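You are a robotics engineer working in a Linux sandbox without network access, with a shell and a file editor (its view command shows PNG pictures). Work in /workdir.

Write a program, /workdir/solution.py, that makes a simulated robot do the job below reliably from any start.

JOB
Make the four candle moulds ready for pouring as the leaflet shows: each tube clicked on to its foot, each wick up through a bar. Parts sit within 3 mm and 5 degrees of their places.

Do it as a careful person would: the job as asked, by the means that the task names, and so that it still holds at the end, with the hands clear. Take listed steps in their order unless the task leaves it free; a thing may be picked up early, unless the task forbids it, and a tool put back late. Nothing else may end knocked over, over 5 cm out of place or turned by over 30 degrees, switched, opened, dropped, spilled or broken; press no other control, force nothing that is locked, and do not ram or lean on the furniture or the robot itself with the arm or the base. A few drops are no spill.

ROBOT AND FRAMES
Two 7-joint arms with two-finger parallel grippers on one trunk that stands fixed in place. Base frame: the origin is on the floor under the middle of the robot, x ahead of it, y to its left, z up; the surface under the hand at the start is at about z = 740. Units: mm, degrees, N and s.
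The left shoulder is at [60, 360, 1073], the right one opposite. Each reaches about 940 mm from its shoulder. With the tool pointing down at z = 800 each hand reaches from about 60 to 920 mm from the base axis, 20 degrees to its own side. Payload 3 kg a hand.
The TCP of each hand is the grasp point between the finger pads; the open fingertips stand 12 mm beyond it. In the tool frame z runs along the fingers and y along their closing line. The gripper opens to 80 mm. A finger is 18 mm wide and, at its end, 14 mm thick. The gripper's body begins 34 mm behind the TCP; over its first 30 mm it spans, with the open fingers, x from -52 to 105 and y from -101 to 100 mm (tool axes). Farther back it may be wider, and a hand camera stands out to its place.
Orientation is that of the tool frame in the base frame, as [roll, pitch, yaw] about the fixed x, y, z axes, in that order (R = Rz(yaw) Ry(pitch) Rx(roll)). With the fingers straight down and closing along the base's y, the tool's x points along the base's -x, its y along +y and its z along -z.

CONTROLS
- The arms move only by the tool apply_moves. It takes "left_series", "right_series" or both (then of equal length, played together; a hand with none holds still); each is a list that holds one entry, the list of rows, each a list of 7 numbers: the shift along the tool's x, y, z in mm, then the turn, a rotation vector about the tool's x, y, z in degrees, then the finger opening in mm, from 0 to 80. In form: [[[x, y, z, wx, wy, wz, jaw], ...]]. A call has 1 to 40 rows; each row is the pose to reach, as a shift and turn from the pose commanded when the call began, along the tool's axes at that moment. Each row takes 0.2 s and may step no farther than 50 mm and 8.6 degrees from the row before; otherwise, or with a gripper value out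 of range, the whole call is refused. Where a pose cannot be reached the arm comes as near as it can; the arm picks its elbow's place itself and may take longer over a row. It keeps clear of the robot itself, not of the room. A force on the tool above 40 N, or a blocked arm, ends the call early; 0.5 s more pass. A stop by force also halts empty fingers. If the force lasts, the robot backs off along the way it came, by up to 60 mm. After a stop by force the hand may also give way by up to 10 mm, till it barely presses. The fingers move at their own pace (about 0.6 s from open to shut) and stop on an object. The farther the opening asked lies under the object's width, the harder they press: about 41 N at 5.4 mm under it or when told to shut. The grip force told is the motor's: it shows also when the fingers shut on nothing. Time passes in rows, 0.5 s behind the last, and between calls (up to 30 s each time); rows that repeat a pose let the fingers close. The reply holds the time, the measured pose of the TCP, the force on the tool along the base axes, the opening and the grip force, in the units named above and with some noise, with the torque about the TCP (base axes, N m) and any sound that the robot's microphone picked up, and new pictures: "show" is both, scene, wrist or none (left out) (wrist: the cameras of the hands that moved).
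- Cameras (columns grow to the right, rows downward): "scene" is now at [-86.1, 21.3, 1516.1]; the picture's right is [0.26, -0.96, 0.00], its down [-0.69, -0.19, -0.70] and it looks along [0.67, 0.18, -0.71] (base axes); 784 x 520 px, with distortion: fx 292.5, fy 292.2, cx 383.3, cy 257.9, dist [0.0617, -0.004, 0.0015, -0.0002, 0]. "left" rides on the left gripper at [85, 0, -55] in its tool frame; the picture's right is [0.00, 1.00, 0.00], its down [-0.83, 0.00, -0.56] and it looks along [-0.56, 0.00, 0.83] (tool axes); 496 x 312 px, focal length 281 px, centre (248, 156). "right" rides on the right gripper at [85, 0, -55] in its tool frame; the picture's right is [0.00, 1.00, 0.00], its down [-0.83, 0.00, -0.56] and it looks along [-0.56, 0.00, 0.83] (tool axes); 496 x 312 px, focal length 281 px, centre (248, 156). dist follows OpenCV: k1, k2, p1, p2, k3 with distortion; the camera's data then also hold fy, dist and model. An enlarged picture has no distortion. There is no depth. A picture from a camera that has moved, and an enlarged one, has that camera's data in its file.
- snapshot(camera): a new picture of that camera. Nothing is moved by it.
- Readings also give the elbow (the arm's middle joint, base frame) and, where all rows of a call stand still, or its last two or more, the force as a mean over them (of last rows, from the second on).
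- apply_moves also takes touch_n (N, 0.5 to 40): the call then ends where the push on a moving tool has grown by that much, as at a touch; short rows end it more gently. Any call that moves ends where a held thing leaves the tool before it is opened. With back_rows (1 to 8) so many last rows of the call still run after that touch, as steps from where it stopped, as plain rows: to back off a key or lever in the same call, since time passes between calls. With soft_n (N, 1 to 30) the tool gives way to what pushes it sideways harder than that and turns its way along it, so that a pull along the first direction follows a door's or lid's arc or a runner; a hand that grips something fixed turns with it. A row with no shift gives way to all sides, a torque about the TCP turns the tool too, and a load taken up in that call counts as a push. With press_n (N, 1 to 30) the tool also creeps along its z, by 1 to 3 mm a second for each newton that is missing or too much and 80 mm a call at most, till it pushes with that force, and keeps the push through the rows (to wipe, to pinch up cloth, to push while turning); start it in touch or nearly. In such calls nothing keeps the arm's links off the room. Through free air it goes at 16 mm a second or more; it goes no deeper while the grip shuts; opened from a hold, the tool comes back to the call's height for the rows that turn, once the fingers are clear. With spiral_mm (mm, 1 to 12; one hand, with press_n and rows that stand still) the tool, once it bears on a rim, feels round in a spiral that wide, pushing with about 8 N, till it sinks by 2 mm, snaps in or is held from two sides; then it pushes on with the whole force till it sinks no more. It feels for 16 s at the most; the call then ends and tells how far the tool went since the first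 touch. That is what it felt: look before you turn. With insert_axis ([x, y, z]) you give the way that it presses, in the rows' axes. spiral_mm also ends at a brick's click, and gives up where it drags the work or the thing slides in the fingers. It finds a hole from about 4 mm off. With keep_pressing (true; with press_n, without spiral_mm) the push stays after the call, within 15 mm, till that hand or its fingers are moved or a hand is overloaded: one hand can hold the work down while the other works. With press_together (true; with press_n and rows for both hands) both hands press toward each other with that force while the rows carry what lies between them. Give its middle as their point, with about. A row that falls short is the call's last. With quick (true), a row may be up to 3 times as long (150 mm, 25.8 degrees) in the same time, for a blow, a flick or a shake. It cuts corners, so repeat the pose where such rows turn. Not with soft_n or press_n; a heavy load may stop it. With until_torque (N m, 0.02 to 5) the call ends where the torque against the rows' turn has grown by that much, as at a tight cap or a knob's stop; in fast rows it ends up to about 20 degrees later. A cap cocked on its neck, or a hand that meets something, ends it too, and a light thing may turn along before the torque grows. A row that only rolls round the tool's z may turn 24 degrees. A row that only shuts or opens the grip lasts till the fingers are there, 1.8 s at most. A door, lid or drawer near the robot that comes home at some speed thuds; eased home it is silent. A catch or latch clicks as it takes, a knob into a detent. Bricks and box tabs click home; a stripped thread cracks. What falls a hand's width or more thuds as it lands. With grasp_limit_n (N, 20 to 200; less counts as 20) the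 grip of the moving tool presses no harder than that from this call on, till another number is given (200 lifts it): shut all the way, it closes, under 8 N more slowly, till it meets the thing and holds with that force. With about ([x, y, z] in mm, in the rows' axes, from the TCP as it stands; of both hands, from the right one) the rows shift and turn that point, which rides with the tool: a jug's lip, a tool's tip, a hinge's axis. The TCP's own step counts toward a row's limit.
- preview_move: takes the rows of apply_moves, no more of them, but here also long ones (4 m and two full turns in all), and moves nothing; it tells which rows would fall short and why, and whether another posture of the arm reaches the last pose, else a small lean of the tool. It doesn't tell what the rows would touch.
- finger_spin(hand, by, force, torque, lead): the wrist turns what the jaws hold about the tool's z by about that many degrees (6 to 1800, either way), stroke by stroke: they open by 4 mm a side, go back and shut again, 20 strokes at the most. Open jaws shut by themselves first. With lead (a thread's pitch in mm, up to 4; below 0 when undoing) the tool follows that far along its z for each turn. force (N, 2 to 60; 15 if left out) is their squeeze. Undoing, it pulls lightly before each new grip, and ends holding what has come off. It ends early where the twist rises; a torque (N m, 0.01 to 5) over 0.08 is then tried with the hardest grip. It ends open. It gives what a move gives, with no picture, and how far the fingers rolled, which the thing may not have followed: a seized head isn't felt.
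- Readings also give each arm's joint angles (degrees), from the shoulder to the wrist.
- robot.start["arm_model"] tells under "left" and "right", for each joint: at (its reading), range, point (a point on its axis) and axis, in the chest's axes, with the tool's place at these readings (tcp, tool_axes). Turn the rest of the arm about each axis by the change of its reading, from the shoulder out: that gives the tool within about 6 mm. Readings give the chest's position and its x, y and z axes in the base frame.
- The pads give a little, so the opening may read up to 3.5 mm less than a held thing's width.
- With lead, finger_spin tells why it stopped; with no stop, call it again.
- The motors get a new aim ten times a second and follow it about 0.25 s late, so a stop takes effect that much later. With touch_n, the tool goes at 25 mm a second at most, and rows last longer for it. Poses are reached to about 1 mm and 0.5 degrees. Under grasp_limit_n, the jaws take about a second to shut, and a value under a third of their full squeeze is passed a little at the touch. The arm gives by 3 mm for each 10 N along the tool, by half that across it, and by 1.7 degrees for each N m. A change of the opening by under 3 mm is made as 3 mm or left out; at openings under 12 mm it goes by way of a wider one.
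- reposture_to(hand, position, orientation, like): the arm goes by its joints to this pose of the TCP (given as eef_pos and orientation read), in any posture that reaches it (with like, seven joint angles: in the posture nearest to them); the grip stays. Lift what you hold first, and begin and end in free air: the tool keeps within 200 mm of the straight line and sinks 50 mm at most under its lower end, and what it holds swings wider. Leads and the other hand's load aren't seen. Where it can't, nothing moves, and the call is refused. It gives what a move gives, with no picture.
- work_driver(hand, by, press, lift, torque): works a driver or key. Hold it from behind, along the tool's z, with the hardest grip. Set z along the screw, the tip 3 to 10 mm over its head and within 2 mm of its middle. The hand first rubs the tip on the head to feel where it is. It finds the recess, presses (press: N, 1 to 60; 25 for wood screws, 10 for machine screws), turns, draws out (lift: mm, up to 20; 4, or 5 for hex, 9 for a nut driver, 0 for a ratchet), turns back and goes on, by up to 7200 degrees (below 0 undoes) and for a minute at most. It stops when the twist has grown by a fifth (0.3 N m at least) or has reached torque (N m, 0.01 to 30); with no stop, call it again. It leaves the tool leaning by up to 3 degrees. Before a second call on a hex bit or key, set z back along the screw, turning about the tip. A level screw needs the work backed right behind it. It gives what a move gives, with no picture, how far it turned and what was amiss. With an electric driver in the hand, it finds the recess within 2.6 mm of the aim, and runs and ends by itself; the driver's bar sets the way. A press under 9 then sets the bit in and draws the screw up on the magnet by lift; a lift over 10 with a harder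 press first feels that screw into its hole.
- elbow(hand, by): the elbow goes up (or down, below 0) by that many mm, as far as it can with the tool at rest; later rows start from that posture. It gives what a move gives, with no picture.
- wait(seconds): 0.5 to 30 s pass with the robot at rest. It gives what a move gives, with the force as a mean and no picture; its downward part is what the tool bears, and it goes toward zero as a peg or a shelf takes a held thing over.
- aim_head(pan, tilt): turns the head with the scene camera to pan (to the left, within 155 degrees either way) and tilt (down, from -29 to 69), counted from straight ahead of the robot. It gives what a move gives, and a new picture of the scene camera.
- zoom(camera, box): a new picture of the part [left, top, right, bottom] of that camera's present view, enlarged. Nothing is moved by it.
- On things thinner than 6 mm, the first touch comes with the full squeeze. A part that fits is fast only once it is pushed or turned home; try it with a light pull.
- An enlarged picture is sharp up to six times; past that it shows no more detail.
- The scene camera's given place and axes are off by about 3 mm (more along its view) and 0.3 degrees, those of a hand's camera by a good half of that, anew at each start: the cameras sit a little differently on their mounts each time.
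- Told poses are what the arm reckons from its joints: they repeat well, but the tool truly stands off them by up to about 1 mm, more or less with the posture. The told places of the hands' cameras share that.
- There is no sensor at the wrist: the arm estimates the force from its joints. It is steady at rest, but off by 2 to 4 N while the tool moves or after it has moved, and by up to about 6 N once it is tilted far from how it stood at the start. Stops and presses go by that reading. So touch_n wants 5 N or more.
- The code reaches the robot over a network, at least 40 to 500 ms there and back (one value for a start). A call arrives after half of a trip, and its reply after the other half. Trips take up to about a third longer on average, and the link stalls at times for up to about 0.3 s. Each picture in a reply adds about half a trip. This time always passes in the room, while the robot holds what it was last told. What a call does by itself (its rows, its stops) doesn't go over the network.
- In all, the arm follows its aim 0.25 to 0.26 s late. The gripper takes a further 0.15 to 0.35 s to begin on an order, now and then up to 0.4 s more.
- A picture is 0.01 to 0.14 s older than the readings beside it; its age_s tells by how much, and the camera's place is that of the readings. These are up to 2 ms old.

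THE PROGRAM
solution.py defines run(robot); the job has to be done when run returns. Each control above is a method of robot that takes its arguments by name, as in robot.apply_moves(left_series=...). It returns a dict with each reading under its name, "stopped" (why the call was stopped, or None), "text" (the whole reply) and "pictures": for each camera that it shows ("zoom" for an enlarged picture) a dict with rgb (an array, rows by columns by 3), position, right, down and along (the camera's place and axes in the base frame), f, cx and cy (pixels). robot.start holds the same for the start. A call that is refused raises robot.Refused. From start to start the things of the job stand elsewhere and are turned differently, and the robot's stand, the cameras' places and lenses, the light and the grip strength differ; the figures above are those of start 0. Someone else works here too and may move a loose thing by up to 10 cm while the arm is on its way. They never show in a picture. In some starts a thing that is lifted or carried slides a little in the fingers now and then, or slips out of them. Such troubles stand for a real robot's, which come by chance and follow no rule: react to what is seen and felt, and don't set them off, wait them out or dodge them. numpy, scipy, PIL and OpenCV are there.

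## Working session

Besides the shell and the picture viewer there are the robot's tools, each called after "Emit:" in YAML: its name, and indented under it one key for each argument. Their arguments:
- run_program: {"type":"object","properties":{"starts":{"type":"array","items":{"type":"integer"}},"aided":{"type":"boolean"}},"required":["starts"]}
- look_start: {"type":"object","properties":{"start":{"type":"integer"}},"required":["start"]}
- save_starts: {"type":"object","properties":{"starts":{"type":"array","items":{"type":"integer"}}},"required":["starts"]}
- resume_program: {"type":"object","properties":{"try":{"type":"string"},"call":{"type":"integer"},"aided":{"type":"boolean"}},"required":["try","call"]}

Start 0 reads:
t: 0.0
left_eef_pos: [641.1, 175.7, 1085.9]
left_orientation: [-180.0, 0.0, -180.0]
left_force: [0.0, 0.0, 0.0]
left_ft_torque: [0.0, 0.0, 0.0]
left_finger_gap: 80.0
left_gripper_force: 0.0
left_joint angles: [12.8, 10.1, 5.1, 103.3, -1.0, 66.6, 18.3]
left_elbow: [191.1, 322.9, 1370.0]
right_eef_pos: [513.7, -292.1, 1052.0]
right_orientation: [180.0, 0.0, -179.9]
right_force: [0.0, 0.0, 0.0]
right_ft_torque: [0.0, 0.0, 0.0]
right_finger_gap: 80.0
right_gripper_force: 0.0
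right_joint angles: [3.6, -14.0, 4.7, 137.0, 1.3, 57.0, 7.4]
right_elbow: [63.1, -353.0, 1399.9]
chest position: [0.2, -0.0, 1072.8]
chest axes: [[1.0, 0.0004, 0.0], [-0.0004, 1.0, 0.0], [0.0, 0.0, 1.0]]
head pan, tilt: [15.3, 45.6]
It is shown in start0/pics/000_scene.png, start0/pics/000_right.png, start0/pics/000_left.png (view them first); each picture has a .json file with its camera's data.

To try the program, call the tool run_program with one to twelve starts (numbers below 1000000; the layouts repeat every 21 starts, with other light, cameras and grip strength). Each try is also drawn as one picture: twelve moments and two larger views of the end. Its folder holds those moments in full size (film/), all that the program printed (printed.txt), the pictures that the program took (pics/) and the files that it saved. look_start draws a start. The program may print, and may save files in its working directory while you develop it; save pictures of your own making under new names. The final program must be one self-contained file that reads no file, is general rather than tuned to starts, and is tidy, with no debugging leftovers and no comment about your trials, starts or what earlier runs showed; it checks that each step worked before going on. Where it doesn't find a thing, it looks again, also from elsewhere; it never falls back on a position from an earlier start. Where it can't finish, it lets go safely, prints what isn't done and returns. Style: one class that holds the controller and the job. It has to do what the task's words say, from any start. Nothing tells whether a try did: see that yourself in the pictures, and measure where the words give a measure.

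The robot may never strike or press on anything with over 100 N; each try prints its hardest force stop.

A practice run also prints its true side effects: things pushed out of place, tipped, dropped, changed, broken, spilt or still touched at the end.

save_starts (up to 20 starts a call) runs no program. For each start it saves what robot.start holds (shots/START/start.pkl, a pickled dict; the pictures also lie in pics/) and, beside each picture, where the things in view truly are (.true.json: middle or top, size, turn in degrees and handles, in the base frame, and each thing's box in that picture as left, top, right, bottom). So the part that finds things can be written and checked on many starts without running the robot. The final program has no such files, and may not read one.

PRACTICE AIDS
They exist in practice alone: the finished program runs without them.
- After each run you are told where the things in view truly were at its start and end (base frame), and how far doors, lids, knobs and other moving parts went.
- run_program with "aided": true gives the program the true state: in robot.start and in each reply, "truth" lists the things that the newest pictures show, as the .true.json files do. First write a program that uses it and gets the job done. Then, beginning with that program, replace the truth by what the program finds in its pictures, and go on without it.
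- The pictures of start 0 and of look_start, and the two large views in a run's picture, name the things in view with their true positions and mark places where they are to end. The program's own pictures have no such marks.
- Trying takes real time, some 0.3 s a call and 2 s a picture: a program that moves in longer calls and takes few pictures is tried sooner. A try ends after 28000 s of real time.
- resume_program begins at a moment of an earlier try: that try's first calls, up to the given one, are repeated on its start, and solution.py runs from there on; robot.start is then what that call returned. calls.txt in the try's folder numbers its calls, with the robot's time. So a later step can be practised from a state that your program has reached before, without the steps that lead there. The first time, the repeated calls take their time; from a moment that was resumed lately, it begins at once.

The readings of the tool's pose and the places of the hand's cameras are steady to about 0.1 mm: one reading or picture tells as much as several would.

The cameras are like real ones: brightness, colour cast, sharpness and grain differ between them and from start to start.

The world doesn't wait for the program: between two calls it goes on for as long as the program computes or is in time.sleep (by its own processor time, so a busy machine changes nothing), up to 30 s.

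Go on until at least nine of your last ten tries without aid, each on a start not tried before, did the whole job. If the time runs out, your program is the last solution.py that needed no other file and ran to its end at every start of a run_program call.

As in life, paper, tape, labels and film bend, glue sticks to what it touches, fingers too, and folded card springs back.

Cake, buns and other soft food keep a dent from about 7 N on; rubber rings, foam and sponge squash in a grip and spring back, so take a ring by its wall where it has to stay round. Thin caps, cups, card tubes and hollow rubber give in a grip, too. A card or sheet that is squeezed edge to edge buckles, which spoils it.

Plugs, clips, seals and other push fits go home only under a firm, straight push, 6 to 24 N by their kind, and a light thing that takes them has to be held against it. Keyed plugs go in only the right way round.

```bash
cd /workdir; ls -laR . | head -50; cat start0/pics/*.json; nproc; free -g
```

```text
.:
total 16
drwxr-xr-x  4 agent agent 4096 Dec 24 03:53 .
drwxr-xr-x 22 root  root  4096 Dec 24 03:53 ..
drwxr-xr-x  2 agent agent 4096 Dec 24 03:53 pics
drwxr-xr-x  3 agent agent 4096 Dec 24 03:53 start0

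./pics:
total 8
drwxr-xr-x 2 agent agent 4096 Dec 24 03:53 .
drwxr-xr-x 4 agent agent 4096 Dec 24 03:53 ..

./start0:
total 12
drwxr-xr-x 3 agent agent 4096 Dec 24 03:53 .
drwxr-xr-x 4 agent agent 4096 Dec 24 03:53 ..
drwxr-xr-x 2 agent agent 4096 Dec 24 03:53 pics

./start0/pics:
total 1044
drwxr-xr-x 2 agent agent   4096 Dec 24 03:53 .
drwxr-xr-x 3 agent agent   4096 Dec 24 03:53 ..
-rw-r--r-- 1 agent agent    195 Jan  1  1970 000_left.json
-rw-r--r-- 1 agent agent 251146 Jan  1  1970 000_left.png
-rw-r--r-- 1 agent agent    193 Jan  1  1970 000_right.json
-rw-r--r-- 1 agent agent 211192 Jan  1  1970 000_right.png
-rw-r--r-- 1 agent agent    272 Jan  1  1970 000_scene.json
-rw-r--r-- 1 agent agent 579041 Jan  1  1970 000_scene.png
{"position": [556.1, 175.6, 1141.2], "right": [-0.0004, 1.0, -0.0007], "down": [0.8273, 0.0008, 0.5618], "along": [0.5618, -0.0003, -0.8273], "f": 280.6, "cx": 248.0, "cy": 156.0, "age_s": 0.048}{"position": [428.4, -292.2, 1107.5], "right": [-0.0009, 1.0, -0.0006], "down": [0.8275, 0.0011, 0.5615], "along": [0.5615, -0.0, -0.8275], "f": 280.6, "cx": 248.0, "cy": 156.0, "age_s": 0.033}{"position": [-86.1, 21.3, 1516.1], "right": [0.2646, -0.9644, 0.0], "down": [-0.6894, -0.1891, -0.6993], "along": [0.6743, 0.185, -0.7149], "f": 292.5, "cx": 383.3, "cy": 257.9, "fy": 292.2, "dist": [0.0617, -0.004, 0.0015, -0.0002, 0], "model": "radial", "age_s": 0.043}2
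               total        used        free      shared  buff/cache   available
Mem:               3           0           3           0           0           3
Swap:              0           0           0
```

View /workdir/start0/pics/000_scene.png

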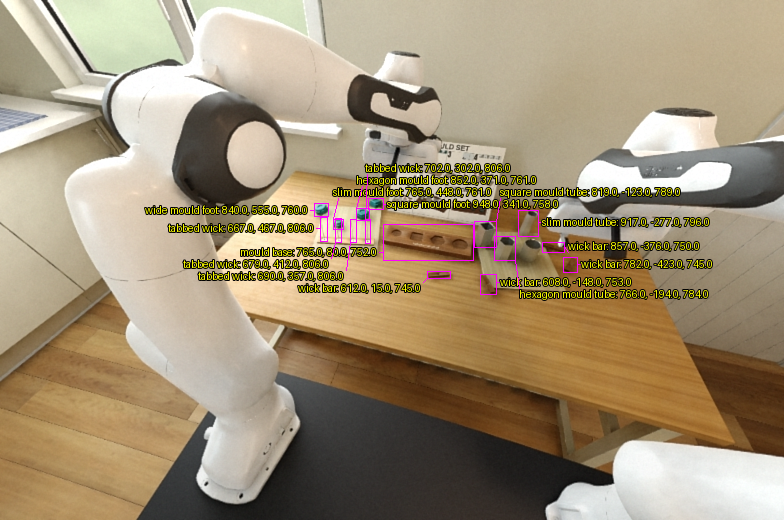

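View /workdir/start0/pics/000_right.png

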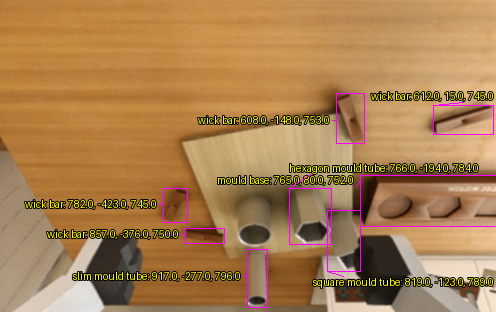

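View /workdir/start0/pics/000_left.png

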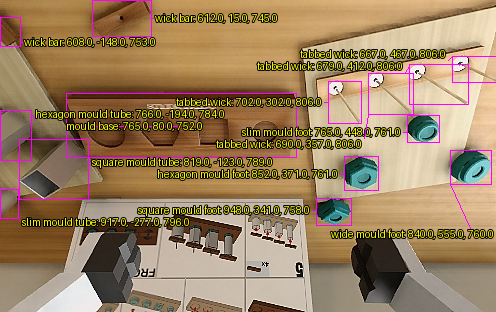

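Emit:
save_starts:
  starts: [0,1,2,3,4,5,6,7,8,9,10,11,12,13,14,15,16,17,18,19]

```text
shots/0: start.pkl, pics/000_scene.true.json, pics/000_right.true.json, pics/000_left.true.json
shots/1: start.pkl, pics/000_scene.true.json, pics/000_right.true.json, pics/000_left.true.json
shots/2: start.pkl, pics/000_scene.true.json, pics/000_right.true.json, pics/000_left.true.json
shots/3: start.pkl, pics/000_scene.true.json, pics/000_right.true.json, pics/000_left.true.json
shots/4: start.pkl, pics/000_scene.true.json, pics/000_right.true.json, pics/000_left.true.json
shots/5: start.pkl, pics/000_scene.true.json, pics/000_right.true.json, pics/000_left.true.json
shots/6: start.pkl, pics/000_scene.true.json, pics/000_right.true.json, pics/000_left.true.json
shots/7: start.pkl, pics/000_scene.true.json, pics/000_right.true.json, pics/000_left.true.json
shots/8: start.pkl, pics/000_scene.true.json, pics/000_right.true.json, pics/000_left.true.json
shots/9: start.pkl, pics/000_scene.true.json, pics/000_right.true.json, pics/000_left.true.json
shots/10: start.pkl, pics/000_scene.true.json, pics/000_right.true.json, pics/000_left.true.json
shots/11: start.pkl, pics/000_scene.true.json, pics/000_right.true.json, pics/000_left.true.json
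shots/12: start.pkl, pics/000_scene.true.json, pics/000_right.true.json, pics/000_left.true.json
shots/13: start.pkl, pics/000_scene.true.json, pics/000_right.true.json, pics/000_left.true.json
shots/14: start.pkl, pics/000_scene.true.json, pics/000_right.true.json, pics/000_left.true.json
shots/15: start.pkl, pics/000_scene.true.json, pics/000_right.true.json, pics/000_left.true.json
shots/16: start.pkl, pics/000_scene.true.json, pics/000_right.true.json, pics/000_left.true.json
shots/17: start.pkl, pics/000_scene.true.json, pics/000_right.true.json, pics/000_left.true.json
shots/18: start.pkl, pics/000_scene.true.json, pics/000_right.true.json, pics/000_left.true.json
shots/19: start.pkl, pics/000_scene.true.json, pics/000_right.true.json, pics/000_left.true.json
```

```bash
cd /workdir; ls -R shots | head -30; cat shots/0/pics/*.true.json; python3 -c "
import pickle
d=pickle.load(open('shots/0/start.pkl','rb'))
for k,v in d.items():
    if k!='pictures': print(k,':',v)
print({k:{a:b for a,b in v.items() if a!='rgb'} for k,v in d['pictures'].items()})
"; python3 -c "import cv2,scipy,numpy,sys;print(cv2.__version__,scipy.__version__,numpy.__version__,sys.version)"; pip list 2>/dev/null
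```

```text
shots:
0
1
10
11
12
13
14
15
16
17
18
19
2
3
4
5
6
7
8
9

shots/0:
pics
start.pkl

shots/0/pics:
000_left.json
000_left.png
000_left.true.json
{"time_s": 0.0, "things": [{"name": "mould base", "centre": [765.0, 80.0, 752.0], "size": [330.0, 100.0, 24.0], "yaw": -90.0, "tilt": 0, "foot_top_z": [740.0, 764.0], "box": [66, 93, 296, 157]}, {"name": "slim mould foot", "centre": [765.0, 448.0, 761.0], "size": [38.0, 38.0, 27.0], "yaw": -78.0, "tilt": 0, "foot_top_z": [748.0, 775.0], "box": [407, 115, 439, 142]}, {"name": "tabbed wick", "centre": [667.0, 467.0, 806.0], "size": [20.0, 20.0, 110.0], "yaw": -78.0, "tilt": 0, "foot_top_z": [751.0, 861.0], "box": [452, 56, 496, 82]}, {"name": "wick bar", "centre": [857.0, -376.0, 750.0], "size": [74.0, 18.0, 10.0], "yaw": -94.0, "tilt": 7, "foot_top_z": [740.0, 759.0]}, {"name": "square mould foot", "centre": [948.0, 341.0, 758.0], "size": [44.0, 44.0, 27.0], "yaw": -122.0, "tilt": 9, "foot_top_z": [740.0, 777.0], "box": [316, 198, 351, 225]}, {"name": "tabbed wick", "centre": [679.0, 412.0, 806.0], "size": [20.0, 20.0, 110.0], "yaw": -78.0, "tilt": 0, "foot_top_z": [751.0, 861.0], "box": [409, 64, 468, 104]}, {"name": "wick bar", "centre": [608.0, -148.0, 753.0], "size": [74.0, 18.0, 10.0], "yaw": -153.0, "tilt": 0, "foot_top_z": [748.0, 758.0], "box": [0, 17, 20, 46]}, {"name": "hexagon mould foot", "centre": [852.0, 371.0, 761.0], "size": [58.0, 50.0, 27.0], "yaw": 10.0, "tilt": 0, "foot_top_z": [748.0, 775.0], "box": [344, 156, 378, 190]}, {"name": "tabbed wick", "centre": [690.0, 357.0, 806.0], "size": [20.0, 20.0, 110.0], "yaw": -78.0, "tilt": 0, "foot_top_z": [751.0, 861.0], "box": [368, 73, 413, 114]}, {"name": "wick bar", "centre": [612.0, 15.0, 745.0], "size": [74.0, 18.0, 10.0], "yaw": 111.0, "tilt": 0, "foot_top_z":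 [740.0, 750.0], "box": [92, 0, 151, 36]}, {"name": "wide mould foot", "centre": [840.0, 555.0, 760.0], "size": [56.0, 56.0, 27.0], "yaw": -12.0, "tilt": 14, "foot_top_z": [738.0, 782.0], "box": [450, 150, 491, 184]}, {"name": "tabbed wick", "centre": [702.0, 302.0, 806.0], "size": [20.0, 20.0, 110.0], "yaw": -78.0, "tilt": 0, "foot_top_z": [751.0, 861.0], "box": [328, 81, 361, 123]}, {"name": "wick bar", "centre": [782.0, -423.0, 745.0], "size": [74.0, 18.0, 10.0], "yaw": -27.0, "tilt": 0, "foot_top_z": [740.0, 750.0]}, {"name": "slim mould tube", "centre": [917.0, -277.0, 796.0], "size": [36.0, 36.0, 96.0], "yaw": -1.0, "tilt": 0, "foot_top_z": [748.0, 844.0], "box": [0, 189, 18, 218]}, {"name": "square mould tube", "centre": [819.0, -123.0, 789.0], "size": [42.0, 42.0, 82.0], "yaw": 122.0, "tilt": 0, "foot_top_z": [748.0, 830.0], "box": [19, 139, 88, 199]}, {"name": "hexagon mould tube", "centre": [766.0, -194.0, 784.0], "size": [56.0, 48.0, 72.0], "yaw": -78.0, "tilt": 0, "foot_top_z": [748.0, 820.0], "box": [0, 110, 31, 160]}]}{"time_s": 0.0, "things": [{"name": "mould base", "centre": [765.0, 80.0, 752.0], "size": [330.0, 100.0, 24.0], "yaw": -90.0, "tilt": 0, "foot_top_z": [740.0, 764.0], "box": [360, 175, 496, 226]}, {"name": "slim mould foot", "centre": [765.0, 448.0, 761.0], "size": [38.0, 38.0, 27.0], "yaw": -78.0, "tilt": 0, "foot_top_z": [748.0, 775.0]}, {"name": "tabbed wick", "centre": [667.0, 467.0, 806.0], "size": [20.0, 20.0, 110.0], "yaw": -78.0, "tilt": 0, "foot_top_z": [751.0, 861.0]}, {"name": "wick bar", "centre": [857.0, -376.0, 750.0], "size": [74.0, 18.0, 10.0], "yaw": -94.0, "tilt": 7, "foot_top_z": [740.0, 759.0], "box": [185, 228, 224, 243]}, {"name": "square mould foot", "centre": [948.0, 341.0, 758.0], "size": [44.0, 44.0, 27.0], "yaw": -122.0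, "tilt": 9, "foot_top_z": [740.0, 777.0]}, {"name": "tabbed wick", "centre": [679.0, 412.0, 806.0], "size": [20.0, 20.0, 110.0], "yaw": -78.0, "tilt": 0, "foot_top_z": [751.0, 861.0]}, {"name": "wick bar", "centre": [608.0, -148.0, 753.0], "size": [74.0, 18.0, 10.0], "yaw": -153.0, "tilt": 0, "foot_top_z": [748.0, 758.0], "box": [336, 93, 364, 143]}, {"name": "hexagon mould foot", "centre": [852.0, 371.0, 761.0], "size": [58.0, 50.0, 27.0], "yaw": 10.0, "tilt": 0, "foot_top_z": [748.0, 775.0]}, {"name": "tabbed wick", "centre": [690.0, 357.0, 806.0], "size": [20.0, 20.0, 110.0], "yaw": -78.0, "tilt": 0, "foot_top_z": [751.0, 861.0]}, {"name": "wick bar", "centre": [612.0, 15.0, 745.0], "size": [74.0, 18.0, 10.0], "yaw": 111.0, "tilt": 0, "foot_top_z": [740.0, 750.0], "box": [433, 105, 493, 134]}, {"name": "wide mould foot", "centre": [840.0, 555.0, 760.0], "size": [56.0, 56.0, 27.0], "yaw": -12.0, "tilt": 14, "foot_top_z": [738.0, 782.0]}, {"name": "tabbed wick", "centre": [702.0, 302.0, 806.0], "size": [20.0, 20.0, 110.0], "yaw": -78.0, "tilt": 0, "foot_top_z": [751.0, 861.0]}, {"name": "wick bar", "centre": [782.0, -423.0, 745.0], "size": [74.0, 18.0, 10.0], "yaw": -27.0, "tilt": 0, "foot_top_z": [740.0, 750.0], "box": [163, 188, 187, 222]}, {"name": "slim mould tube", "centre": [917.0, -277.0, 796.0], "size": [36.0, 36.0, 96.0], "yaw": -1.0, "tilt": 0, "foot_top_z": [748.0, 844.0], "box": [247, 249, 267, 307]}, {"name": "square mould tube", "centre": [819.0, -123.0, 789.0], "size": [42.0, 42.0, 82.0], "yaw": 122.0, "tilt": 0, "foot_top_z": [748.0, 830.0], "box": [327, 210, 360, 271]}, {"name": "hexagon mould tube", "centre": [766.0, -194.0, 784.0], "size": [56.0, 48.0, 72.0], "yaw": -78.0, "tilt": 0, "foot_top_z": [748.0, 820.0], "box": [289, 188, 331, 244]}]}{"time_s":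 0.0, "things": [{"name": "mould base", "centre": [765.0, 80.0, 752.0], "size": [330.0, 100.0, 24.0], "yaw": -90.0, "tilt": 0, "foot_top_z": [740.0, 764.0], "box": [383, 224, 473, 260]}, {"name": "slim mould foot", "centre": [765.0, 448.0, 761.0], "size": [38.0, 38.0, 27.0], "yaw": -78.0, "tilt": 0, "foot_top_z": [748.0, 775.0], "box": [333, 219, 343, 229]}, {"name": "tabbed wick", "centre": [667.0, 467.0, 806.0], "size": [20.0, 20.0, 110.0], "yaw": -78.0, "tilt": 0, "foot_top_z": [751.0, 861.0], "box": [320, 217, 327, 241]}, {"name": "wick bar", "centre": [857.0, -376.0, 750.0], "size": [74.0, 18.0, 10.0], "yaw": -94.0, "tilt": 7, "foot_top_z": [740.0, 759.0], "box": [542, 242, 564, 252]}, {"name": "square mould foot", "centre": [948.0, 341.0, 758.0], "size": [44.0, 44.0, 27.0], "yaw": -122.0, "tilt": 9, "foot_top_z": [740.0, 777.0], "box": [368, 198, 383, 209]}, {"name": "tabbed wick", "centre": [679.0, 412.0, 806.0], "size": [20.0, 20.0, 110.0], "yaw": -78.0, "tilt": 0, "foot_top_z": [751.0, 861.0], "box": [335, 218, 341, 242]}, {"name": "wick bar", "centre": [608.0, -148.0, 753.0], "size": [74.0, 18.0, 10.0], "yaw": -153.0, "tilt": 0, "foot_top_z": [748.0, 758.0], "box": [480, 274, 496, 294]}, {"name": "hexagon mould foot", "centre": [852.0, 371.0, 761.0], "size": [58.0, 50.0, 27.0], "yaw": 10.0, "tilt": 0, "foot_top_z": [748.0, 775.0], "box": [356, 208, 369, 220]}, {"name": "tabbed wick", "centre": [690.0, 357.0, 806.0], "size": [20.0, 20.0, 110.0], "yaw": -78.0, "tilt": 0, "foot_top_z": [751.0, 861.0], "box": [350, 219, 356, 242]}, {"name": "wick bar", "centre": [612.0, 15.0, 745.0], "size": [74.0, 18.0, 10.0], "yaw": 111.0, "tilt": 0, "foot_top_z": [740.0, 750.0], "box": [427, 271, 450, 278]}, {"name": "wide mould foot", "centre": [840.0, 555.0, 760.0], "size": [56.0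, 56.0, 27.0], "yaw": -12.0, "tilt": 14, "foot_top_z": [738.0, 782.0], "box": [314, 203, 328, 216]}, {"name": "tabbed wick", "centre": [702.0, 302.0, 806.0], "size": [20.0, 20.0, 110.0], "yaw": -78.0, "tilt": 0, "foot_top_z": [751.0, 861.0], "box": [365, 219, 370, 243]}, {"name": "wick bar", "centre": [782.0, -423.0, 745.0], "size": [74.0, 18.0, 10.0], "yaw": -27.0, "tilt": 0, "foot_top_z": [740.0, 750.0], "box": [563, 257, 577, 272]}, {"name": "slim mould tube", "centre": [917.0, -277.0, 796.0], "size": [36.0, 36.0, 96.0], "yaw": -1.0, "tilt": 0, "foot_top_z": [748.0, 844.0], "box": [518, 210, 538, 236]}, {"name": "square mould tube", "centre": [819.0, -123.0, 789.0], "size": [42.0, 42.0, 82.0], "yaw": 122.0, "tilt": 0, "foot_top_z": [748.0, 830.0], "box": [474, 221, 496, 247]}, {"name": "hexagon mould tube", "centre": [766.0, -194.0, 784.0], "size": [56.0, 48.0, 72.0], "yaw": -78.0, "tilt": 0, "foot_top_z": [748.0, 820.0], "box": [494, 236, 515, 260]}]}stopped : None
text : t: 0.0
left_eef_pos: [641.1, 175.7, 1085.9]
left_orientation: [-180.0, 0.0, -180.0]
left_force: [0.0, 0.0, 0.0]
left_ft_torque: [0.0, 0.0, 0.0]
left_finger_gap: 80.0
left_gripper_force: 0.0
left_joint angles: [12.8, 10.1, 5.1, 103.3, -1.0, 66.6, 18.3]
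left_elbow: [191.1, 322.9, 1370.0]
right_eef_pos: [513.7, -292.1, 1052.0]
right_orientation: [180.0, 0.0, -179.9]
right_force: [0.0, 0.0, 0.0]
right_ft_torque: [0.0, 0.0, 0.0]
right_finger_gap: 80.0
right_gripper_force: 0.0
right_joint angles: [3.6, -14.0, 4.7, 137.0, 1.3, 57.0, 7.4]
right_elbow: [63.1, -353.0, 1399.9]
chest position: [0.2, -0.0, 1072.8]
chest axes: [[1.0, 0.0004, 0.0], [-0.0004, 1.0, 0.0], [0.0, 0.0, 1.0]]
head pan, tilt: [15.3, 45.6]
t : 0.0
left_eef_pos : [641.1, 175.7, 1085.9]
left_orientation : [-180.0, 0.0, -180.0]
left_force : [0.0, 0.0, 0.0]
left_ft_torque : [0.0, 0.0, 0.0]
left_finger_gap : 80.0
left_gripper_force : 0.0
left_joint angles : [12.8, 10.1, 5.1, 103.3, -1.0, 66.6, 18.3]
left_elbow : [191.1, 322.9, 1370.0]
right_eef_pos : [513.7, -292.1, 1052.0]
right_orientation : [180.0, 0.0, -179.9]
right_force : [0.0, 0.0, 0.0]
right_ft_torque : [0.0, 0.0, 0.0]
right_finger_gap : 80.0
right_gripper_force : 0.0
right_joint angles : [3.6, -14.0, 4.7, 137.0, 1.3, 57.0, 7.4]
right_elbow : [63.1, -353.0, 1399.9]
chest position : [0.2, -0.0, 1072.8]
chest axes : [[1.0, 0.0004, 0.0], [-0.0004, 1.0, 0.0], [0.0, 0.0, 1.0]]
head pan, tilt : [15.3, 45.6]
arm_model : {'left': {'at': [12.85, 10.14, 5.12, 103.27, -0.98, 66.62, 18.29], 'range': [[-164.0, 164.0], [-99.0, 99.0], [-164.0, 164.0], [6.0, 174.0], [-164.0, 164.0], [-33.0, 179.0], [-209.0, 119.0]], 'point': [[60.0, 360.0, 0.0], [60.0, 360.0, 0.0], [114.2, 347.6, 311.1], [191.5, 322.5, 296.6], [557.7, 203.0, 220.0], [557.7, 203.0, 220.0], [641.3, 175.4, 113.0]], 'axis': [[0.0, 0.0, -1.0], [0.2224, 0.975, 0.0], [-0.1716, 0.0391, -0.9844], [0.3071, 0.9515, -0.0157], [-0.8717, 0.2879, 0.3967], [0.3136, 0.9496, 0.0], [-0.0002, 0.0001, 1.0]], 'slides': [False, False, False, False, False, False, False], 'tcp':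 [641.3, 175.4, 13.0], 'tool_axes': [[-1.0, -0.0002, -0.0002], [-0.0002, 1.0, -0.0001], [0.0002, -0.0001, -1.0]]}, 'right': {'at': [3.65, -14.01, 4.67, 137.04, 1.35, 56.95, 7.4], 'range': [[-164.0, 164.0], [-99.0, 99.0], [-164.0, 164.0], [6.0, 174.0], [-164.0, 164.0], [-33.0, 179.0], [-209.0, 119.0]], 'point': [[60.0, -360.0, 0.0], [60.0, -360.0, 0.0], [-16.4, -364.9, 306.6], [62.8, -353.1, 326.5], [426.3, -303.7, 186.2], [426.3, -303.7, 186.2], [513.5, -292.3, 79.1]], 'axis': [[0.0, 0.0, 1.0], [-0.0637, 0.998, 0.0], [-0.2417, -0.0154, 0.9702], [-0.1422, 0.9896, -0.0197], [0.831, 0.1086, -0.5455], [-0.1295, 0.9916, 0.0], [-0.0002, 0.0, -1.0]], 'slides': [False, False, False, False, False, False, False], 'tcp': [513.5, -292.3, -20.9], 'tool_axes': [[-1.0, -0.0007, 0.0002], [-0.0007, 1.0, 0.0], [-0.0002, 0.0, -1.0]]}}
{'scene': {'position': array([ -86.1,   21.3, 1516.1]), 'right': array([ 0.2646, -0.9644,  0.    ]), 'down': array([-0.6894, -0.1891, -0.6993]), 'along': array([ 0.6743,  0.185 , -0.7149]), 'f': 292.5, 'cx': 383.3, 'cy': 257.9, 'fy': 292.2, 'dist': array([ 0.0617, -0.004 ,  0.0015, -0.0002,  0.    ]), 'model': 'radial', 'age_s': 0.043}, 'right': {'position': array([ 428.4, -292.2, 1107.5]), 'right': array([-9.e-04,  1.e+00, -6.e-04]), 'down': array([0.8275, 0.0011, 0.5615]), 'along': array([ 0.5615, -0.    , -0.8275]), 'f': 280.6, 'cx': 248.0, 'cy': 156.0, 'age_s': 0.033}, 'left': {'position': array([ 556.1,  175.6, 1141.2]), 'right': array([-4.e-04,  1.e+00, -7.e-04]), 'down': array([8.273e-01, 8.000e-04, 5.618e-01]), 'along': array([ 5.618e-01, -3.000e-04, -8.273e-01]), 'f': 280.6, 'cx': 248.0, 'cy': 156.0, 'age_s': 0.048}}
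4.12.0 1.16.1 2.3.5 3.13.15 (main, Aug  5 2026, 12:25:43) [GCC 15.3.0]
```

Emit:
save_starts:
  starts: [20,21,22,42]

```text
shots/20: start.pkl, pics/000_scene.true.json, pics/000_right.true.json, pics/000_left.true.json
shots/21: start.pkl, pics/000_scene.true.json, pics/000_right.true.json, pics/000_left.true.json
shots/22: start.pkl, pics/000_scene.true.json, pics/000_right.true.json, pics/000_left.true.json
shots/42: start.pkl, pics/000_scene.true.json, pics/000_right.true.json, pics/000_left.true.json
```

```bash
cd /workdir; mkdir -p tools; cat > tools/truth.py <<'E'
import json,glob,pickle,sys
def load(s):
    T=[]
    for f in sorted(glob.glob(f'/workdir/shots/{s}/pics/*.true.json')):
        for t in json.load(open(f))['things']:
            if not any(u['name']==t['name'] and u['centre']==t['centre'] for u in T): T.append(t)
    return sorted(T,key=lambda t:t['name'])
if __name__=='__main__':
    for s in map(int,sys.argv[1:]):
        d=pickle.load(open(f'/workdir/shots/{s}/start.pkl','rb'))
        print('== start',s,d['left_eef_pos'],d['right_eef_pos'],d['chest position'],d['head pan, tilt'])
        for t in load(s):
            print('  ',t['name'],[int(v) for v in t['centre']],[int(v) for v in t['size']],int(t['yaw']),t['tilt'],[int(v) for v in t['foot_top_z']],{k:v for k,v in t.items() if k not in('name','centre','size','yaw','tilt','foot_top_z','box')} or '')
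E
python3 tools/truth.py 1 2 3 4 5
```

```text
== start 1 [504.1, 240.0, 1069.6] [604.1, -186.7, 1080.8] [-0.1, -0.0, 1072.9] [14.0, 47.5]
   hexagon mould foot [801, 432, 761] [58, 50, 27] -152 0 [748, 775] 
   hexagon mould tube [698, -81, 784] [56, 48, 72] 107 0 [748, 820] 
   mould base [715, 180, 752] [330, 100, 24] -90 0 [740, 764] 
   slim mould foot [712, 538, 761] [38, 38, 27] -55 0 [748, 775] 
   slim mould tube [870, -307, 758] [36, 36, 96] -173 90 [733, 783] 
   square mould foot [826, 640, 761] [44, 44, 27] 148 0 [748, 775] 
   square mould tube [803, -75, 789] [42, 42, 82] -78 0 [748, 830] 
   tabbed wick [617, 567, 806] [20, 20, 110] -78 0 [751, 861] 
   tabbed wick [629, 512, 806] [20, 20, 110] -78 0 [751, 861] 
   tabbed wick [640, 457, 806] [20, 20, 110] -78 0 [751, 861] 
   tabbed wick [652, 402, 806] [20, 20, 110] -78 0 [751, 861] 
   wick bar [621, 109, 745] [74, 18, 10] 120 0 [740, 750] 
   wick bar [713, -275, 751] [74, 18, 10] -142 15 [740, 762] 
   wick bar [540, 126, 745] [74, 18, 10] -59 0 [740, 750] 
   wick bar [526, -168, 745] [74, 18, 10] -24 0 [740, 750] 
   wide mould foot [537, 596, 759] [56, 56, 27] 89 14 [738, 780] 
== start 2 [517.6, 230.3, 1020.9] [548.5, -222.8, 1084.8] [0.1, -0.1, 1073.0] [6.4, 44.7]
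   hexagon mould foot [747, 464, 761] [58, 50, 27] -58 0 [748, 775] 
   hexagon mould tube [715, -94, 784] [56, 48, 72] -78 0 [748, 820] 
   mould base [721, 183, 752] [330, 100, 24] -89 0 [740, 764] 
   slim mould foot [750, 552, 761] [38, 38, 27] -28 0 [748, 775] 
   slim mould tube [893, -338, 788] [36, 36, 96] 64 0 [740, 836] 
   square mould foot [800, 638, 761] [44, 44, 27] -66 0 [748, 775] 
   square mould tube [803, -75, 789] [42, 42, 82] -78 0 [748, 830] 
   tabbed wick [631, 585, 806] [20, 20, 110] -80 0 [751, 861] 
   tabbed wick [640, 530, 806] [20, 20, 110] -80 0 [751, 861] 
   tabbed wick [650, 474, 806] [20, 20, 110] -80 0 [751, 861] 
   tabbed wick [659, 419, 806] [20, 20, 110] -80 0 [751, 861] 
   wick bar [808, -135, 753] [74, 18, 10] 94 0 [748, 758] 
   wick bar [584, 48, 745] [74, 18, 10] -148 0 [740, 750] 
   wick bar [567, 228, 745] [74, 18, 10] -35 0 [740, 750] 
   wick bar [724, -322, 745] [74, 18, 10] 18 0 [740, 750] 
   wide mould foot [733, 793, 753] [56, 56, 27] 146 0 [740, 767] 
== start 3 [516.7, 261.2, 1026.9] [563.8, -203.2, 1071.3] [-0.1, 0.1, 1073.0] [7.1, 44.6]
   hexagon mould foot [738, 367, 761] [58, 50, 27] 109 0 [748, 775] 
   hexagon mould tube [710, -113, 784] [56, 48, 72] -150 0 [748, 820] 
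   mould base [715, 130, 752] [330, 100, 24] -90 0 [740, 764] 
   slim mould foot [696, 468, 761] [38, 38, 27] 48 0 [748, 775] 
   slim mould tube [806, -19, 788] [36, 36, 96] -98 0 [740, 836] 
   square mould foot [571, 432, 759] [44, 44, 27] 93 15 [740, 778] 
   square mould tube [794, -132, 789] [42, 42, 82] -50 0 [748, 830] 
   tabbed wick [631, 523, 806] [20, 20, 110] -81 0 [751, 861] 
   tabbed wick [640, 467, 806] [20, 20, 110] -81 0 [751, 861] 
   tabbed wick [649, 412, 806] [20, 20, 110] -81 0 [751, 861] 
   tabbed wick [657, 357, 806] [20, 20, 110] -81 0 [751, 861] 
   wick bar [643, -149, 753] [74, 18, 10] -78 0 [748, 758] 
   wick bar [561, -101, 753] [74, 18, 10] -177 0 [748, 758] 
   wick bar [526, 240, 745] [74, 18, 10] 154 0 [740, 750] 
   wick bar [847, -256, 753] [74, 18, 10] -119 0 [748, 758] 
   wide mould foot [913, 600, 753] [56, 56, 27] 102 0 [740, 767] 
== start 4 [529.0, 260.3, 994.1] [635.4, -226.1, 1020.3] [0.1, 0.1, 1073.0] [8.7, 45.6]
   hexagon mould foot [777, 480, 761] [58, 50, 27] -151 0 [748, 775] 
   hexagon mould tube [721, -94, 784] [56, 48, 72] -2 0 [748, 820] 
   mould base [715, 180, 752] [330, 100, 24] -90 0 [740, 764] 
   slim mould foot [742, 556, 761] [38, 38, 27] 4 0 [748, 775] 
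   slim mould tube [557, 22, 758] [36, 36, 96] -168 90 [736, 779] 
   square mould foot [531, 327, 753] [44, 44, 27] 102 0 [740, 767] 
   square mould tube [803, -75, 789] [42, 42, 82] -78 0 [748, 830] 
   tabbed wick [617, 567, 806] [20, 20, 110] -78 0 [751, 861] 
   tabbed wick [629, 512, 806] [20, 20, 110] -78 0 [751, 861] 
   tabbed wick [640, 457, 806] [20, 20, 110] -78 0 [751, 861] 
   tabbed wick [652, 402, 806] [20, 20, 110] -78 0 [751, 861] 
   wick bar [581, -136, 753] [74, 18, 10] 96 0 [748, 758] 
   wick bar [630, 41, 745] [74, 18, 10] -97 0 [740, 750] 
   wick bar [567, 168, 745] [74, 18, 10] -31 0 [740, 750] 
   wick bar [489, -170, 745] [74, 18, 10] 92 0 [740, 750] 
   wide mould tube [699, -199, 779] [54, 54, 62] 139 0 [748, 810] 
== start 5 [574.4, 230.7, 984.0] [531.6, -313.5, 1015.2] [0.1, 0.2, 1073.0] [1.5, 44.6]
   hexagon mould foot [787, 352, 761] [58, 50, 27] -79 0 [748, 775] 
   hexagon mould tube [753, -129, 784] [56, 48, 72] 92 0 [748, 820] 
   mould base [765, 130, 752] [330, 100, 24] -90 0 [740, 764] 
   slim mould foot [774, 507, 761] [38, 38, 27] -80 0 [748, 775] 
   slim mould tube [549, -2, 788] [36, 36, 96] -133 0 [740, 836] 
   square mould foot [654, 212, 753] [44, 44, 27] -120 0 [740, 767] 
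   square mould tube [854, -125, 789] [42, 42, 82] -78 0 [748, 830] 
   tabbed wick [677, 530, 806] [20, 20, 110] -80 0 [751, 861] 
   tabbed wick [686, 474, 806] [20, 20, 110] -80 0 [751, 861] 
   tabbed wick [696, 419, 806] [20, 20, 110] -80 0 [751, 861] 
   tabbed wick [705, 364, 806] [20, 20, 110] -80 0 [751, 861] 
   wick bar [863, 158, 745] [74, 18, 10] -113 0 [740, 750] 
   wick bar [652, -296, 753] [74, 18, 10] 173 0 [748, 758] 
   wick bar [733, -64, 751] [74, 18, 10] 19 28 [740, 762] 
   wick bar [755, -342, 750] [74, 18, 10] 60 8 [740, 760] 
   wide mould foot [832, 575, 761] [56, 56, 27] 59 0 [748, 775] 
```

```bash
cd /workdir; python3 - <<'E'
import sys; sys.path.insert(0,'tools')
from truth import load
names=['mould base','slim mould foot','square mould foot','hexagon mould foot','wide mould foot','slim mould tube','square mould tube','hexagon mould tube','wide mould tube','wick bar']
for n in names:
    print('==',n)
    o=[]
    for s in list(range(23))+[42]:
        o.append(f"{s}:"+' '.join('(%d,%d,%d,y%d%s)'%(*t['centre'],t['yaw'],',T%d'%t['tilt'] if t['tilt'] else '') for t in load(s) if t['name']==n))
    print('  '.join(o))
print(set(t['name'] for s in range(21) for t in load(s)))
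for s in range(21): print(s,[(int(t['centre'][0]),int(t['centre'][1]),t['tilt']) for t in load(s) if t['name']=='tabbed wick'])
E
```

```text
== mould base
0:(765,80,752,y-90)  1:(715,180,752,y-90)  2:(721,183,752,y-89)  3:(715,130,752,y-90)  4:(715,180,752,y-90)  5:(765,130,752,y-90)  6:(715,280,752,y-90)  7:(765,130,752,y-90)  8:(715,180,752,y-90)  9:(715,130,752,y-90)  10:(715,80,752,y-90)  11:(715,80,752,y-90)  12:(715,130,752,y-90)  13:(715,130,752,y-90)  14:(715,180,752,y-90)  15:(765,230,752,y-90)  16:(715,180,752,y-90)  17:(715,280,752,y-90)  18:(664,162,752,y169)  19:(715,180,752,y-90)  20:(672,173,752,y37)  21:(765,80,752,y-90)  22:(715,180,752,y-90)  42:(765,80,752,y-90)
== slim mould foot
0:(765,448,761,y-78)  1:(712,538,761,y-55)  2:(750,552,761,y-28)  3:(696,468,761,y48)  4:(742,556,761,y4)  5:(774,507,761,y-80)  6:(673,646,761,y-38)  7:(802,519,761,y-87)  8:(729,573,761,y77)  9:(688,446,761,y-162)  10:(720,451,761,y-80)  11:(715,448,761,y-78)  12:(724,494,761,y-80)  13:(715,498,761,y-78)  14:(669,537,761,y-10)  15:(789,589,761,y135)  16:(715,562,761,y-165)  17:(720,649,761,y-79)  18:(715,547,761,y-78)  19:(688,553,761,y-175)  20:(677,553,761,y60)  21:(765,447,761,y-78)  22:(712,538,761,y-55)  42:(765,448,761,y-78)
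== square mould foot
0:(948,341,758,y-122,T9)  1:(826,640,761,y148)  2:(800,638,761,y-66)  3:(571,432,759,y93,T15)  4:(531,327,753,y102)  5:(654,212,753,y-120)  6:(520,699,753,y50)  7:(914,429,761,y111)  8:(592,294,753,y-51)  9:(610,312,761,y-33)  10:(871,368,761,y-62)  11:(812,609,753,y-59)  12:(609,342,761,y-170)  13:(603,239,753,y180)  14:(563,250,753,y-34)  15:(896,511,761,y-103)  16:(935,446,753,y134)  17:(806,275,753,y20)  18:(665,614,761,y74)  19:(545,661,753,y29)  20:(861,488,761,y55)  21:(948,341,758,y-122,T9)  22:(826,640,761,y148)  42:(948,341,758,y-122,T9)
== hexagon mould foot
0:(852,371,761,y10)  1:(801,432,761,y-152)  2:(747,464,761,y-58)  3:(738,367,761,y109)  4:(777,480,761,y-151)  5:(787,352,761,y-79)  6:(711,578,761,y-83)  7:(795,389,761,y-91)  8:(765,462,761,y26)  9:(775,348,761,y3)  10:(799,314,761,y-26)  11:(718,367,761,y79)  12:(739,406,761,y-80)  13:(758,349,761,y-173)  14:(734,460,761,y-78)  15:(818,508,761,y105)  16:(764,431,761,y100)  17:(768,531,761,y-70)  18:(802,506,761,y20)  19:(718,486,761,y106)  20:(754,431,761,y109)  21:(852,371,761,y10)  22:(801,432,761,y-152)  42:(852,371,761,y10)
== wide mould foot
0:(840,555,760,y-12,T14)  1:(537,596,759,y89,T14)  2:(733,793,753,y146)  3:(913,600,753,y102)  4:  5:(832,575,761,y59)  6:(501,489,753,y-121)  7:(891,596,760,y-23,T14)  8:(771,664,758,y-74,T11)  9:(504,550,753,y-7)  10:(810,557,760,y107,T15)  11:(838,389,761,y51)  12:(743,602,758,y-18,T10)  13:(724,576,761,y-106)  14:(841,634,760,y-152,T16)  15:(881,688,761,y49)  16:(827,560,761,y-155)  17:(546,678,759,y-53,T13)  18:(817,646,761,y7)  19:(798,621,761,y-163)  20:(768,621,761,y120)  21:(840,555,760,y-12,T14)  22:(537,596,759,y89,T14)  42:(840,555,760,y-12,T14)
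== slim mould tube
0:(917,-277,796,y-1)  1:(870,-307,758,y-173,T90)  2:(893,-338,788,y64)  3:(806,-19,788,y-98)  4:(557,22,758,y-168,T90)  5:(549,-2,788,y-133)  6:(568,43,796,y81)  7:(949,-330,758,y-147,T90)  8:(709,-340,758,y-166,T90)  9:(839,-222,796,y120)  10:(660,-314,796,y175)  11:(523,-345,758,y-73,T90)  12:(835,-246,796,y163)  13:(615,1,788,y44)  14:(820,-167,796,y22)  15:(872,-148,796,y143)  16:(607,15,788,y18)  17:(661,-250,758,y13,T90)  18:(863,-362,788,y86)  19:(660,-315,788,y136)  20:(930,-244,758,y-111,T90)  21:(917,-277,796,y-2)  22:(870,-307,758,y-173,T90)  42:(917,-277,796,y-1)
== square mould tube
0:(819,-123,789,y122)  1:(803,-75,789,y-78)  2:(803,-75,789,y-78)  3:(794,-132,789,y-50)  4:(803,-75,789,y-78)  5:(854,-125,789,y-78)  6:(773,39,789,y-96)  7:(823,-82,789,y-35)  8:(803,-75,789,y-78)  9:(804,-125,789,y-78)  10:(771,-119,789,y-56)  11:(804,-175,789,y-78)  12:(800,-128,789,y-78)  13:(798,-129,789,y-80)  14:(782,-23,789,y-106)  15:(853,-25,789,y-78)  16:(758,-31,789,y125)  17:(774,41,789,y169)  18:(782,-49,789,y-119)  19:(779,-72,789,y-29)  20:(803,-75,789,y-78)  21:(819,-123,789,y122)  22:(803,-75,789,y-78)  42:(819,-123,789,y122)
== hexagon mould tube
0:(766,-194,784,y-78)  1:(698,-81,784,y107)  2:(715,-94,784,y-78)  3:(710,-113,784,y-150)  4:(721,-94,784,y-2)  5:(753,-129,784,y92)  6:(715,6,784,y-78)  7:(745,-110,784,y-100)  8:(699,-107,784,y25)  9:(715,-144,784,y-78)  10:(715,-194,784,y-78)  11:(707,-138,784,y140)  12:(694,-125,784,y76)  13:(709,-144,784,y-80)  14:(715,-94,784,y-78)  15:(744,-22,784,y141)  16:(686,-48,784,y-67)  17:(715,6,784,y-78)  18:(718,-100,784,y-79)  19:(715,-94,784,y-78)  20:(711,-47,784,y32)  21:(765,-194,784,y-78)  22:(698,-81,784,y107)  42:(766,-194,784,y-78)
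== wide mould tube
0:  1:  2:  3:  4:(699,-199,779,y139)  5:  6:  7:  8:  9:  10:  11:  12:  13:  14:  15:  16:  17:  18:  19:  20:  21:  22:  42:
== wick bar
0:(857,-376,750,y-94,T7) (608,-148,753,y-153) (612,15,745,y111) (782,-423,745,y-27)  1:(621,109,745,y120) (713,-275,751,y-142,T15) (540,126,745,y-59) (526,-168,745,y-24)  2:(808,-135,753,y94) (584,48,745,y-148) (567,228,745,y-35) (724,-322,745,y18)  3:(643,-149,753,y-78) (561,-101,753,y-177) (526,240,745,y154) (847,-256,753,y-119)  4:(581,-136,753,y96) (630,41,745,y-97) (567,168,745,y-31) (489,-170,745,y92)  5:(863,158,745,y-113) (652,-296,753,y173) (733,-64,751,y19,T28) (755,-342,750,y60,T8)  6:(823,-21,753,y48) (857,-137,753,y61) (518,-110,745,y-33) (821,-271,745,y37)  7:(585,254,745,y-144) (622,119,745,y44) (648,-27,745,y-100) (665,-320,753,y142)  8:(588,-279,751,y146,T12) (558,79,745,y-17) (607,-212,753,y99) (460,-169,745,y-159)  9:(584,72,745,y127) (494,8,745,y100) (678,-261,753,y108) (461,-219,745,y124)  10:(552,-26,745,y31) (489,-277,745,y-6) (855,-409,745,y102) (591,-387,750,y-75,T39)  11:(851,-313,753,y79) (578,-239,753,y-127) (534,27,745,y-67) (551,-122,745,y28)  12:(623,215,745,y-78) (582,-34,745,y-33) (823,-173,753,y-5) (546,-386,745,y-163)  13:(746,-60,753,y-1) (764,-322,751,y139,T9) (569,114,745,y153) (696,-410,745,y-167)  14:(582,-81,753,y-152) (659,-369,745,y17) (560,75,745,y-133) (514,-219,745,y-102)  15:(795,-219,752,y113,T10) (551,-190,745,y-52) (658,226,745,y56) (650,100,745,y113)  16:(558,283,745,y-11) (417,71,745,y32) (608,-268,753,y-114) (561,156,745,y-146)  17:(629,-112,753,y-163) (611,-191,753,y-129,T15) (366,241,745,y74) (565,46,753,y30)  18:(617,-158,753,y174) (871,-206,753,y-118) (512,-198,745,y115) (557,-17,749,y70,T7)  19:(852,-240,753,y-37,T14) (880,-181,751,y-50,T15) (559,85,745,y107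) (608,145,745,y92)  20:(623,-283,753,y-1) (644,-93,753,y125) (602,-217,753,y47) (841,-235,753,y-89)  21:(857,-376,750,y-94,T7) (608,-149,753,y-153) (612,15,745,y111) (782,-423,745,y-27)  22:(621,109,745,y120) (713,-275,751,y-142,T15) (540,126,745,y-59) (526,-168,745,y-24)  42:(857,-376,750,y-94,T7) (608,-148,753,y-153) (612,15,745,y111) (782,-423,745,y-27)
{'mould base', 'slim mould foot', 'wide mould tube', 'hexagon mould tube', 'slim mould tube', 'square mould foot', 'tabbed wick', 'wick bar', 'hexagon mould foot', 'square mould tube', 'wide mould foot'}
0 [(667, 467, 0), (679, 412, 0), (690, 357, 0), (702, 302, 0)]
1 [(617, 567, 0), (629, 512, 0), (640, 457, 0), (652, 402, 0)]
2 [(631, 585, 0), (640, 530, 0), (650, 474, 0), (659, 419, 0)]
3 [(631, 523, 0), (640, 467, 0), (649, 412, 0), (657, 357, 0)]
4 [(617, 567, 0), (629, 512, 0), (640, 457, 0), (652, 402, 0)]
5 [(677, 530, 0), (686, 474, 0), (696, 419, 0), (705, 364, 0)]
6 [(617, 666, 0), (629, 612, 0), (640, 557, 0), (652, 502, 0)]
7 [(667, 517, 0), (679, 462, 0), (690, 407, 0), (702, 352, 0)]
8 [(626, 582, 0), (635, 526, 0), (644, 471, 0), (654, 416, 0)]
9 [(617, 517, 0), (629, 462, 0), (640, 407, 0), (652, 352, 0)]
10 [(623, 473, 0), (633, 418, 0), (643, 363, 0), (653, 308, 0)]
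11 [(617, 467, 0), (629, 412, 0), (640, 357, 0), (652, 302, 0)]
12 [(627, 518, 0), (636, 462, 0), (646, 407, 0), (655, 352, 0)]
13 [(617, 517, 0), (629, 462, 0), (640, 407, 0), (652, 352, 0)]
14 [(617, 567, 0), (629, 512, 0), (640, 457, 0), (652, 402, 0)]
15 [(667, 617, 0), (679, 562, 0), (690, 507, 0), (702, 452, 0)]
16 [(617, 567, 0), (629, 512, 0), (640, 457, 0), (652, 402, 0)]
17 [(622, 670, 0), (632, 615, 0), (643, 560, 0), (653, 505, 0)]
18 [(617, 566, 0), (629, 512, 0), (640, 457, 0), (652, 402, 0)]
19 [(617, 567, 0), (629, 512, 0), (640, 457, 0), (652, 402, 0)]
20 [(614, 566, 0), (628, 511, 0), (642, 457, 0), (656, 403, 0)]
```

```bash
cd /workdir; python3 - <<'E'
from PIL import Image
W=Image.new('RGB',(4*480,6*280))
for s in range(21):
    im=Image.open(f'shots/{s}/pics/000_scene.png').crop((230,120,630,353)).resize((480,280),Image.LANCZOS)
    W.paste(im,((s%4)*480,(s//4)*280))
W.save('pics/all_scene.png')
E
```

```text
(no output)
```

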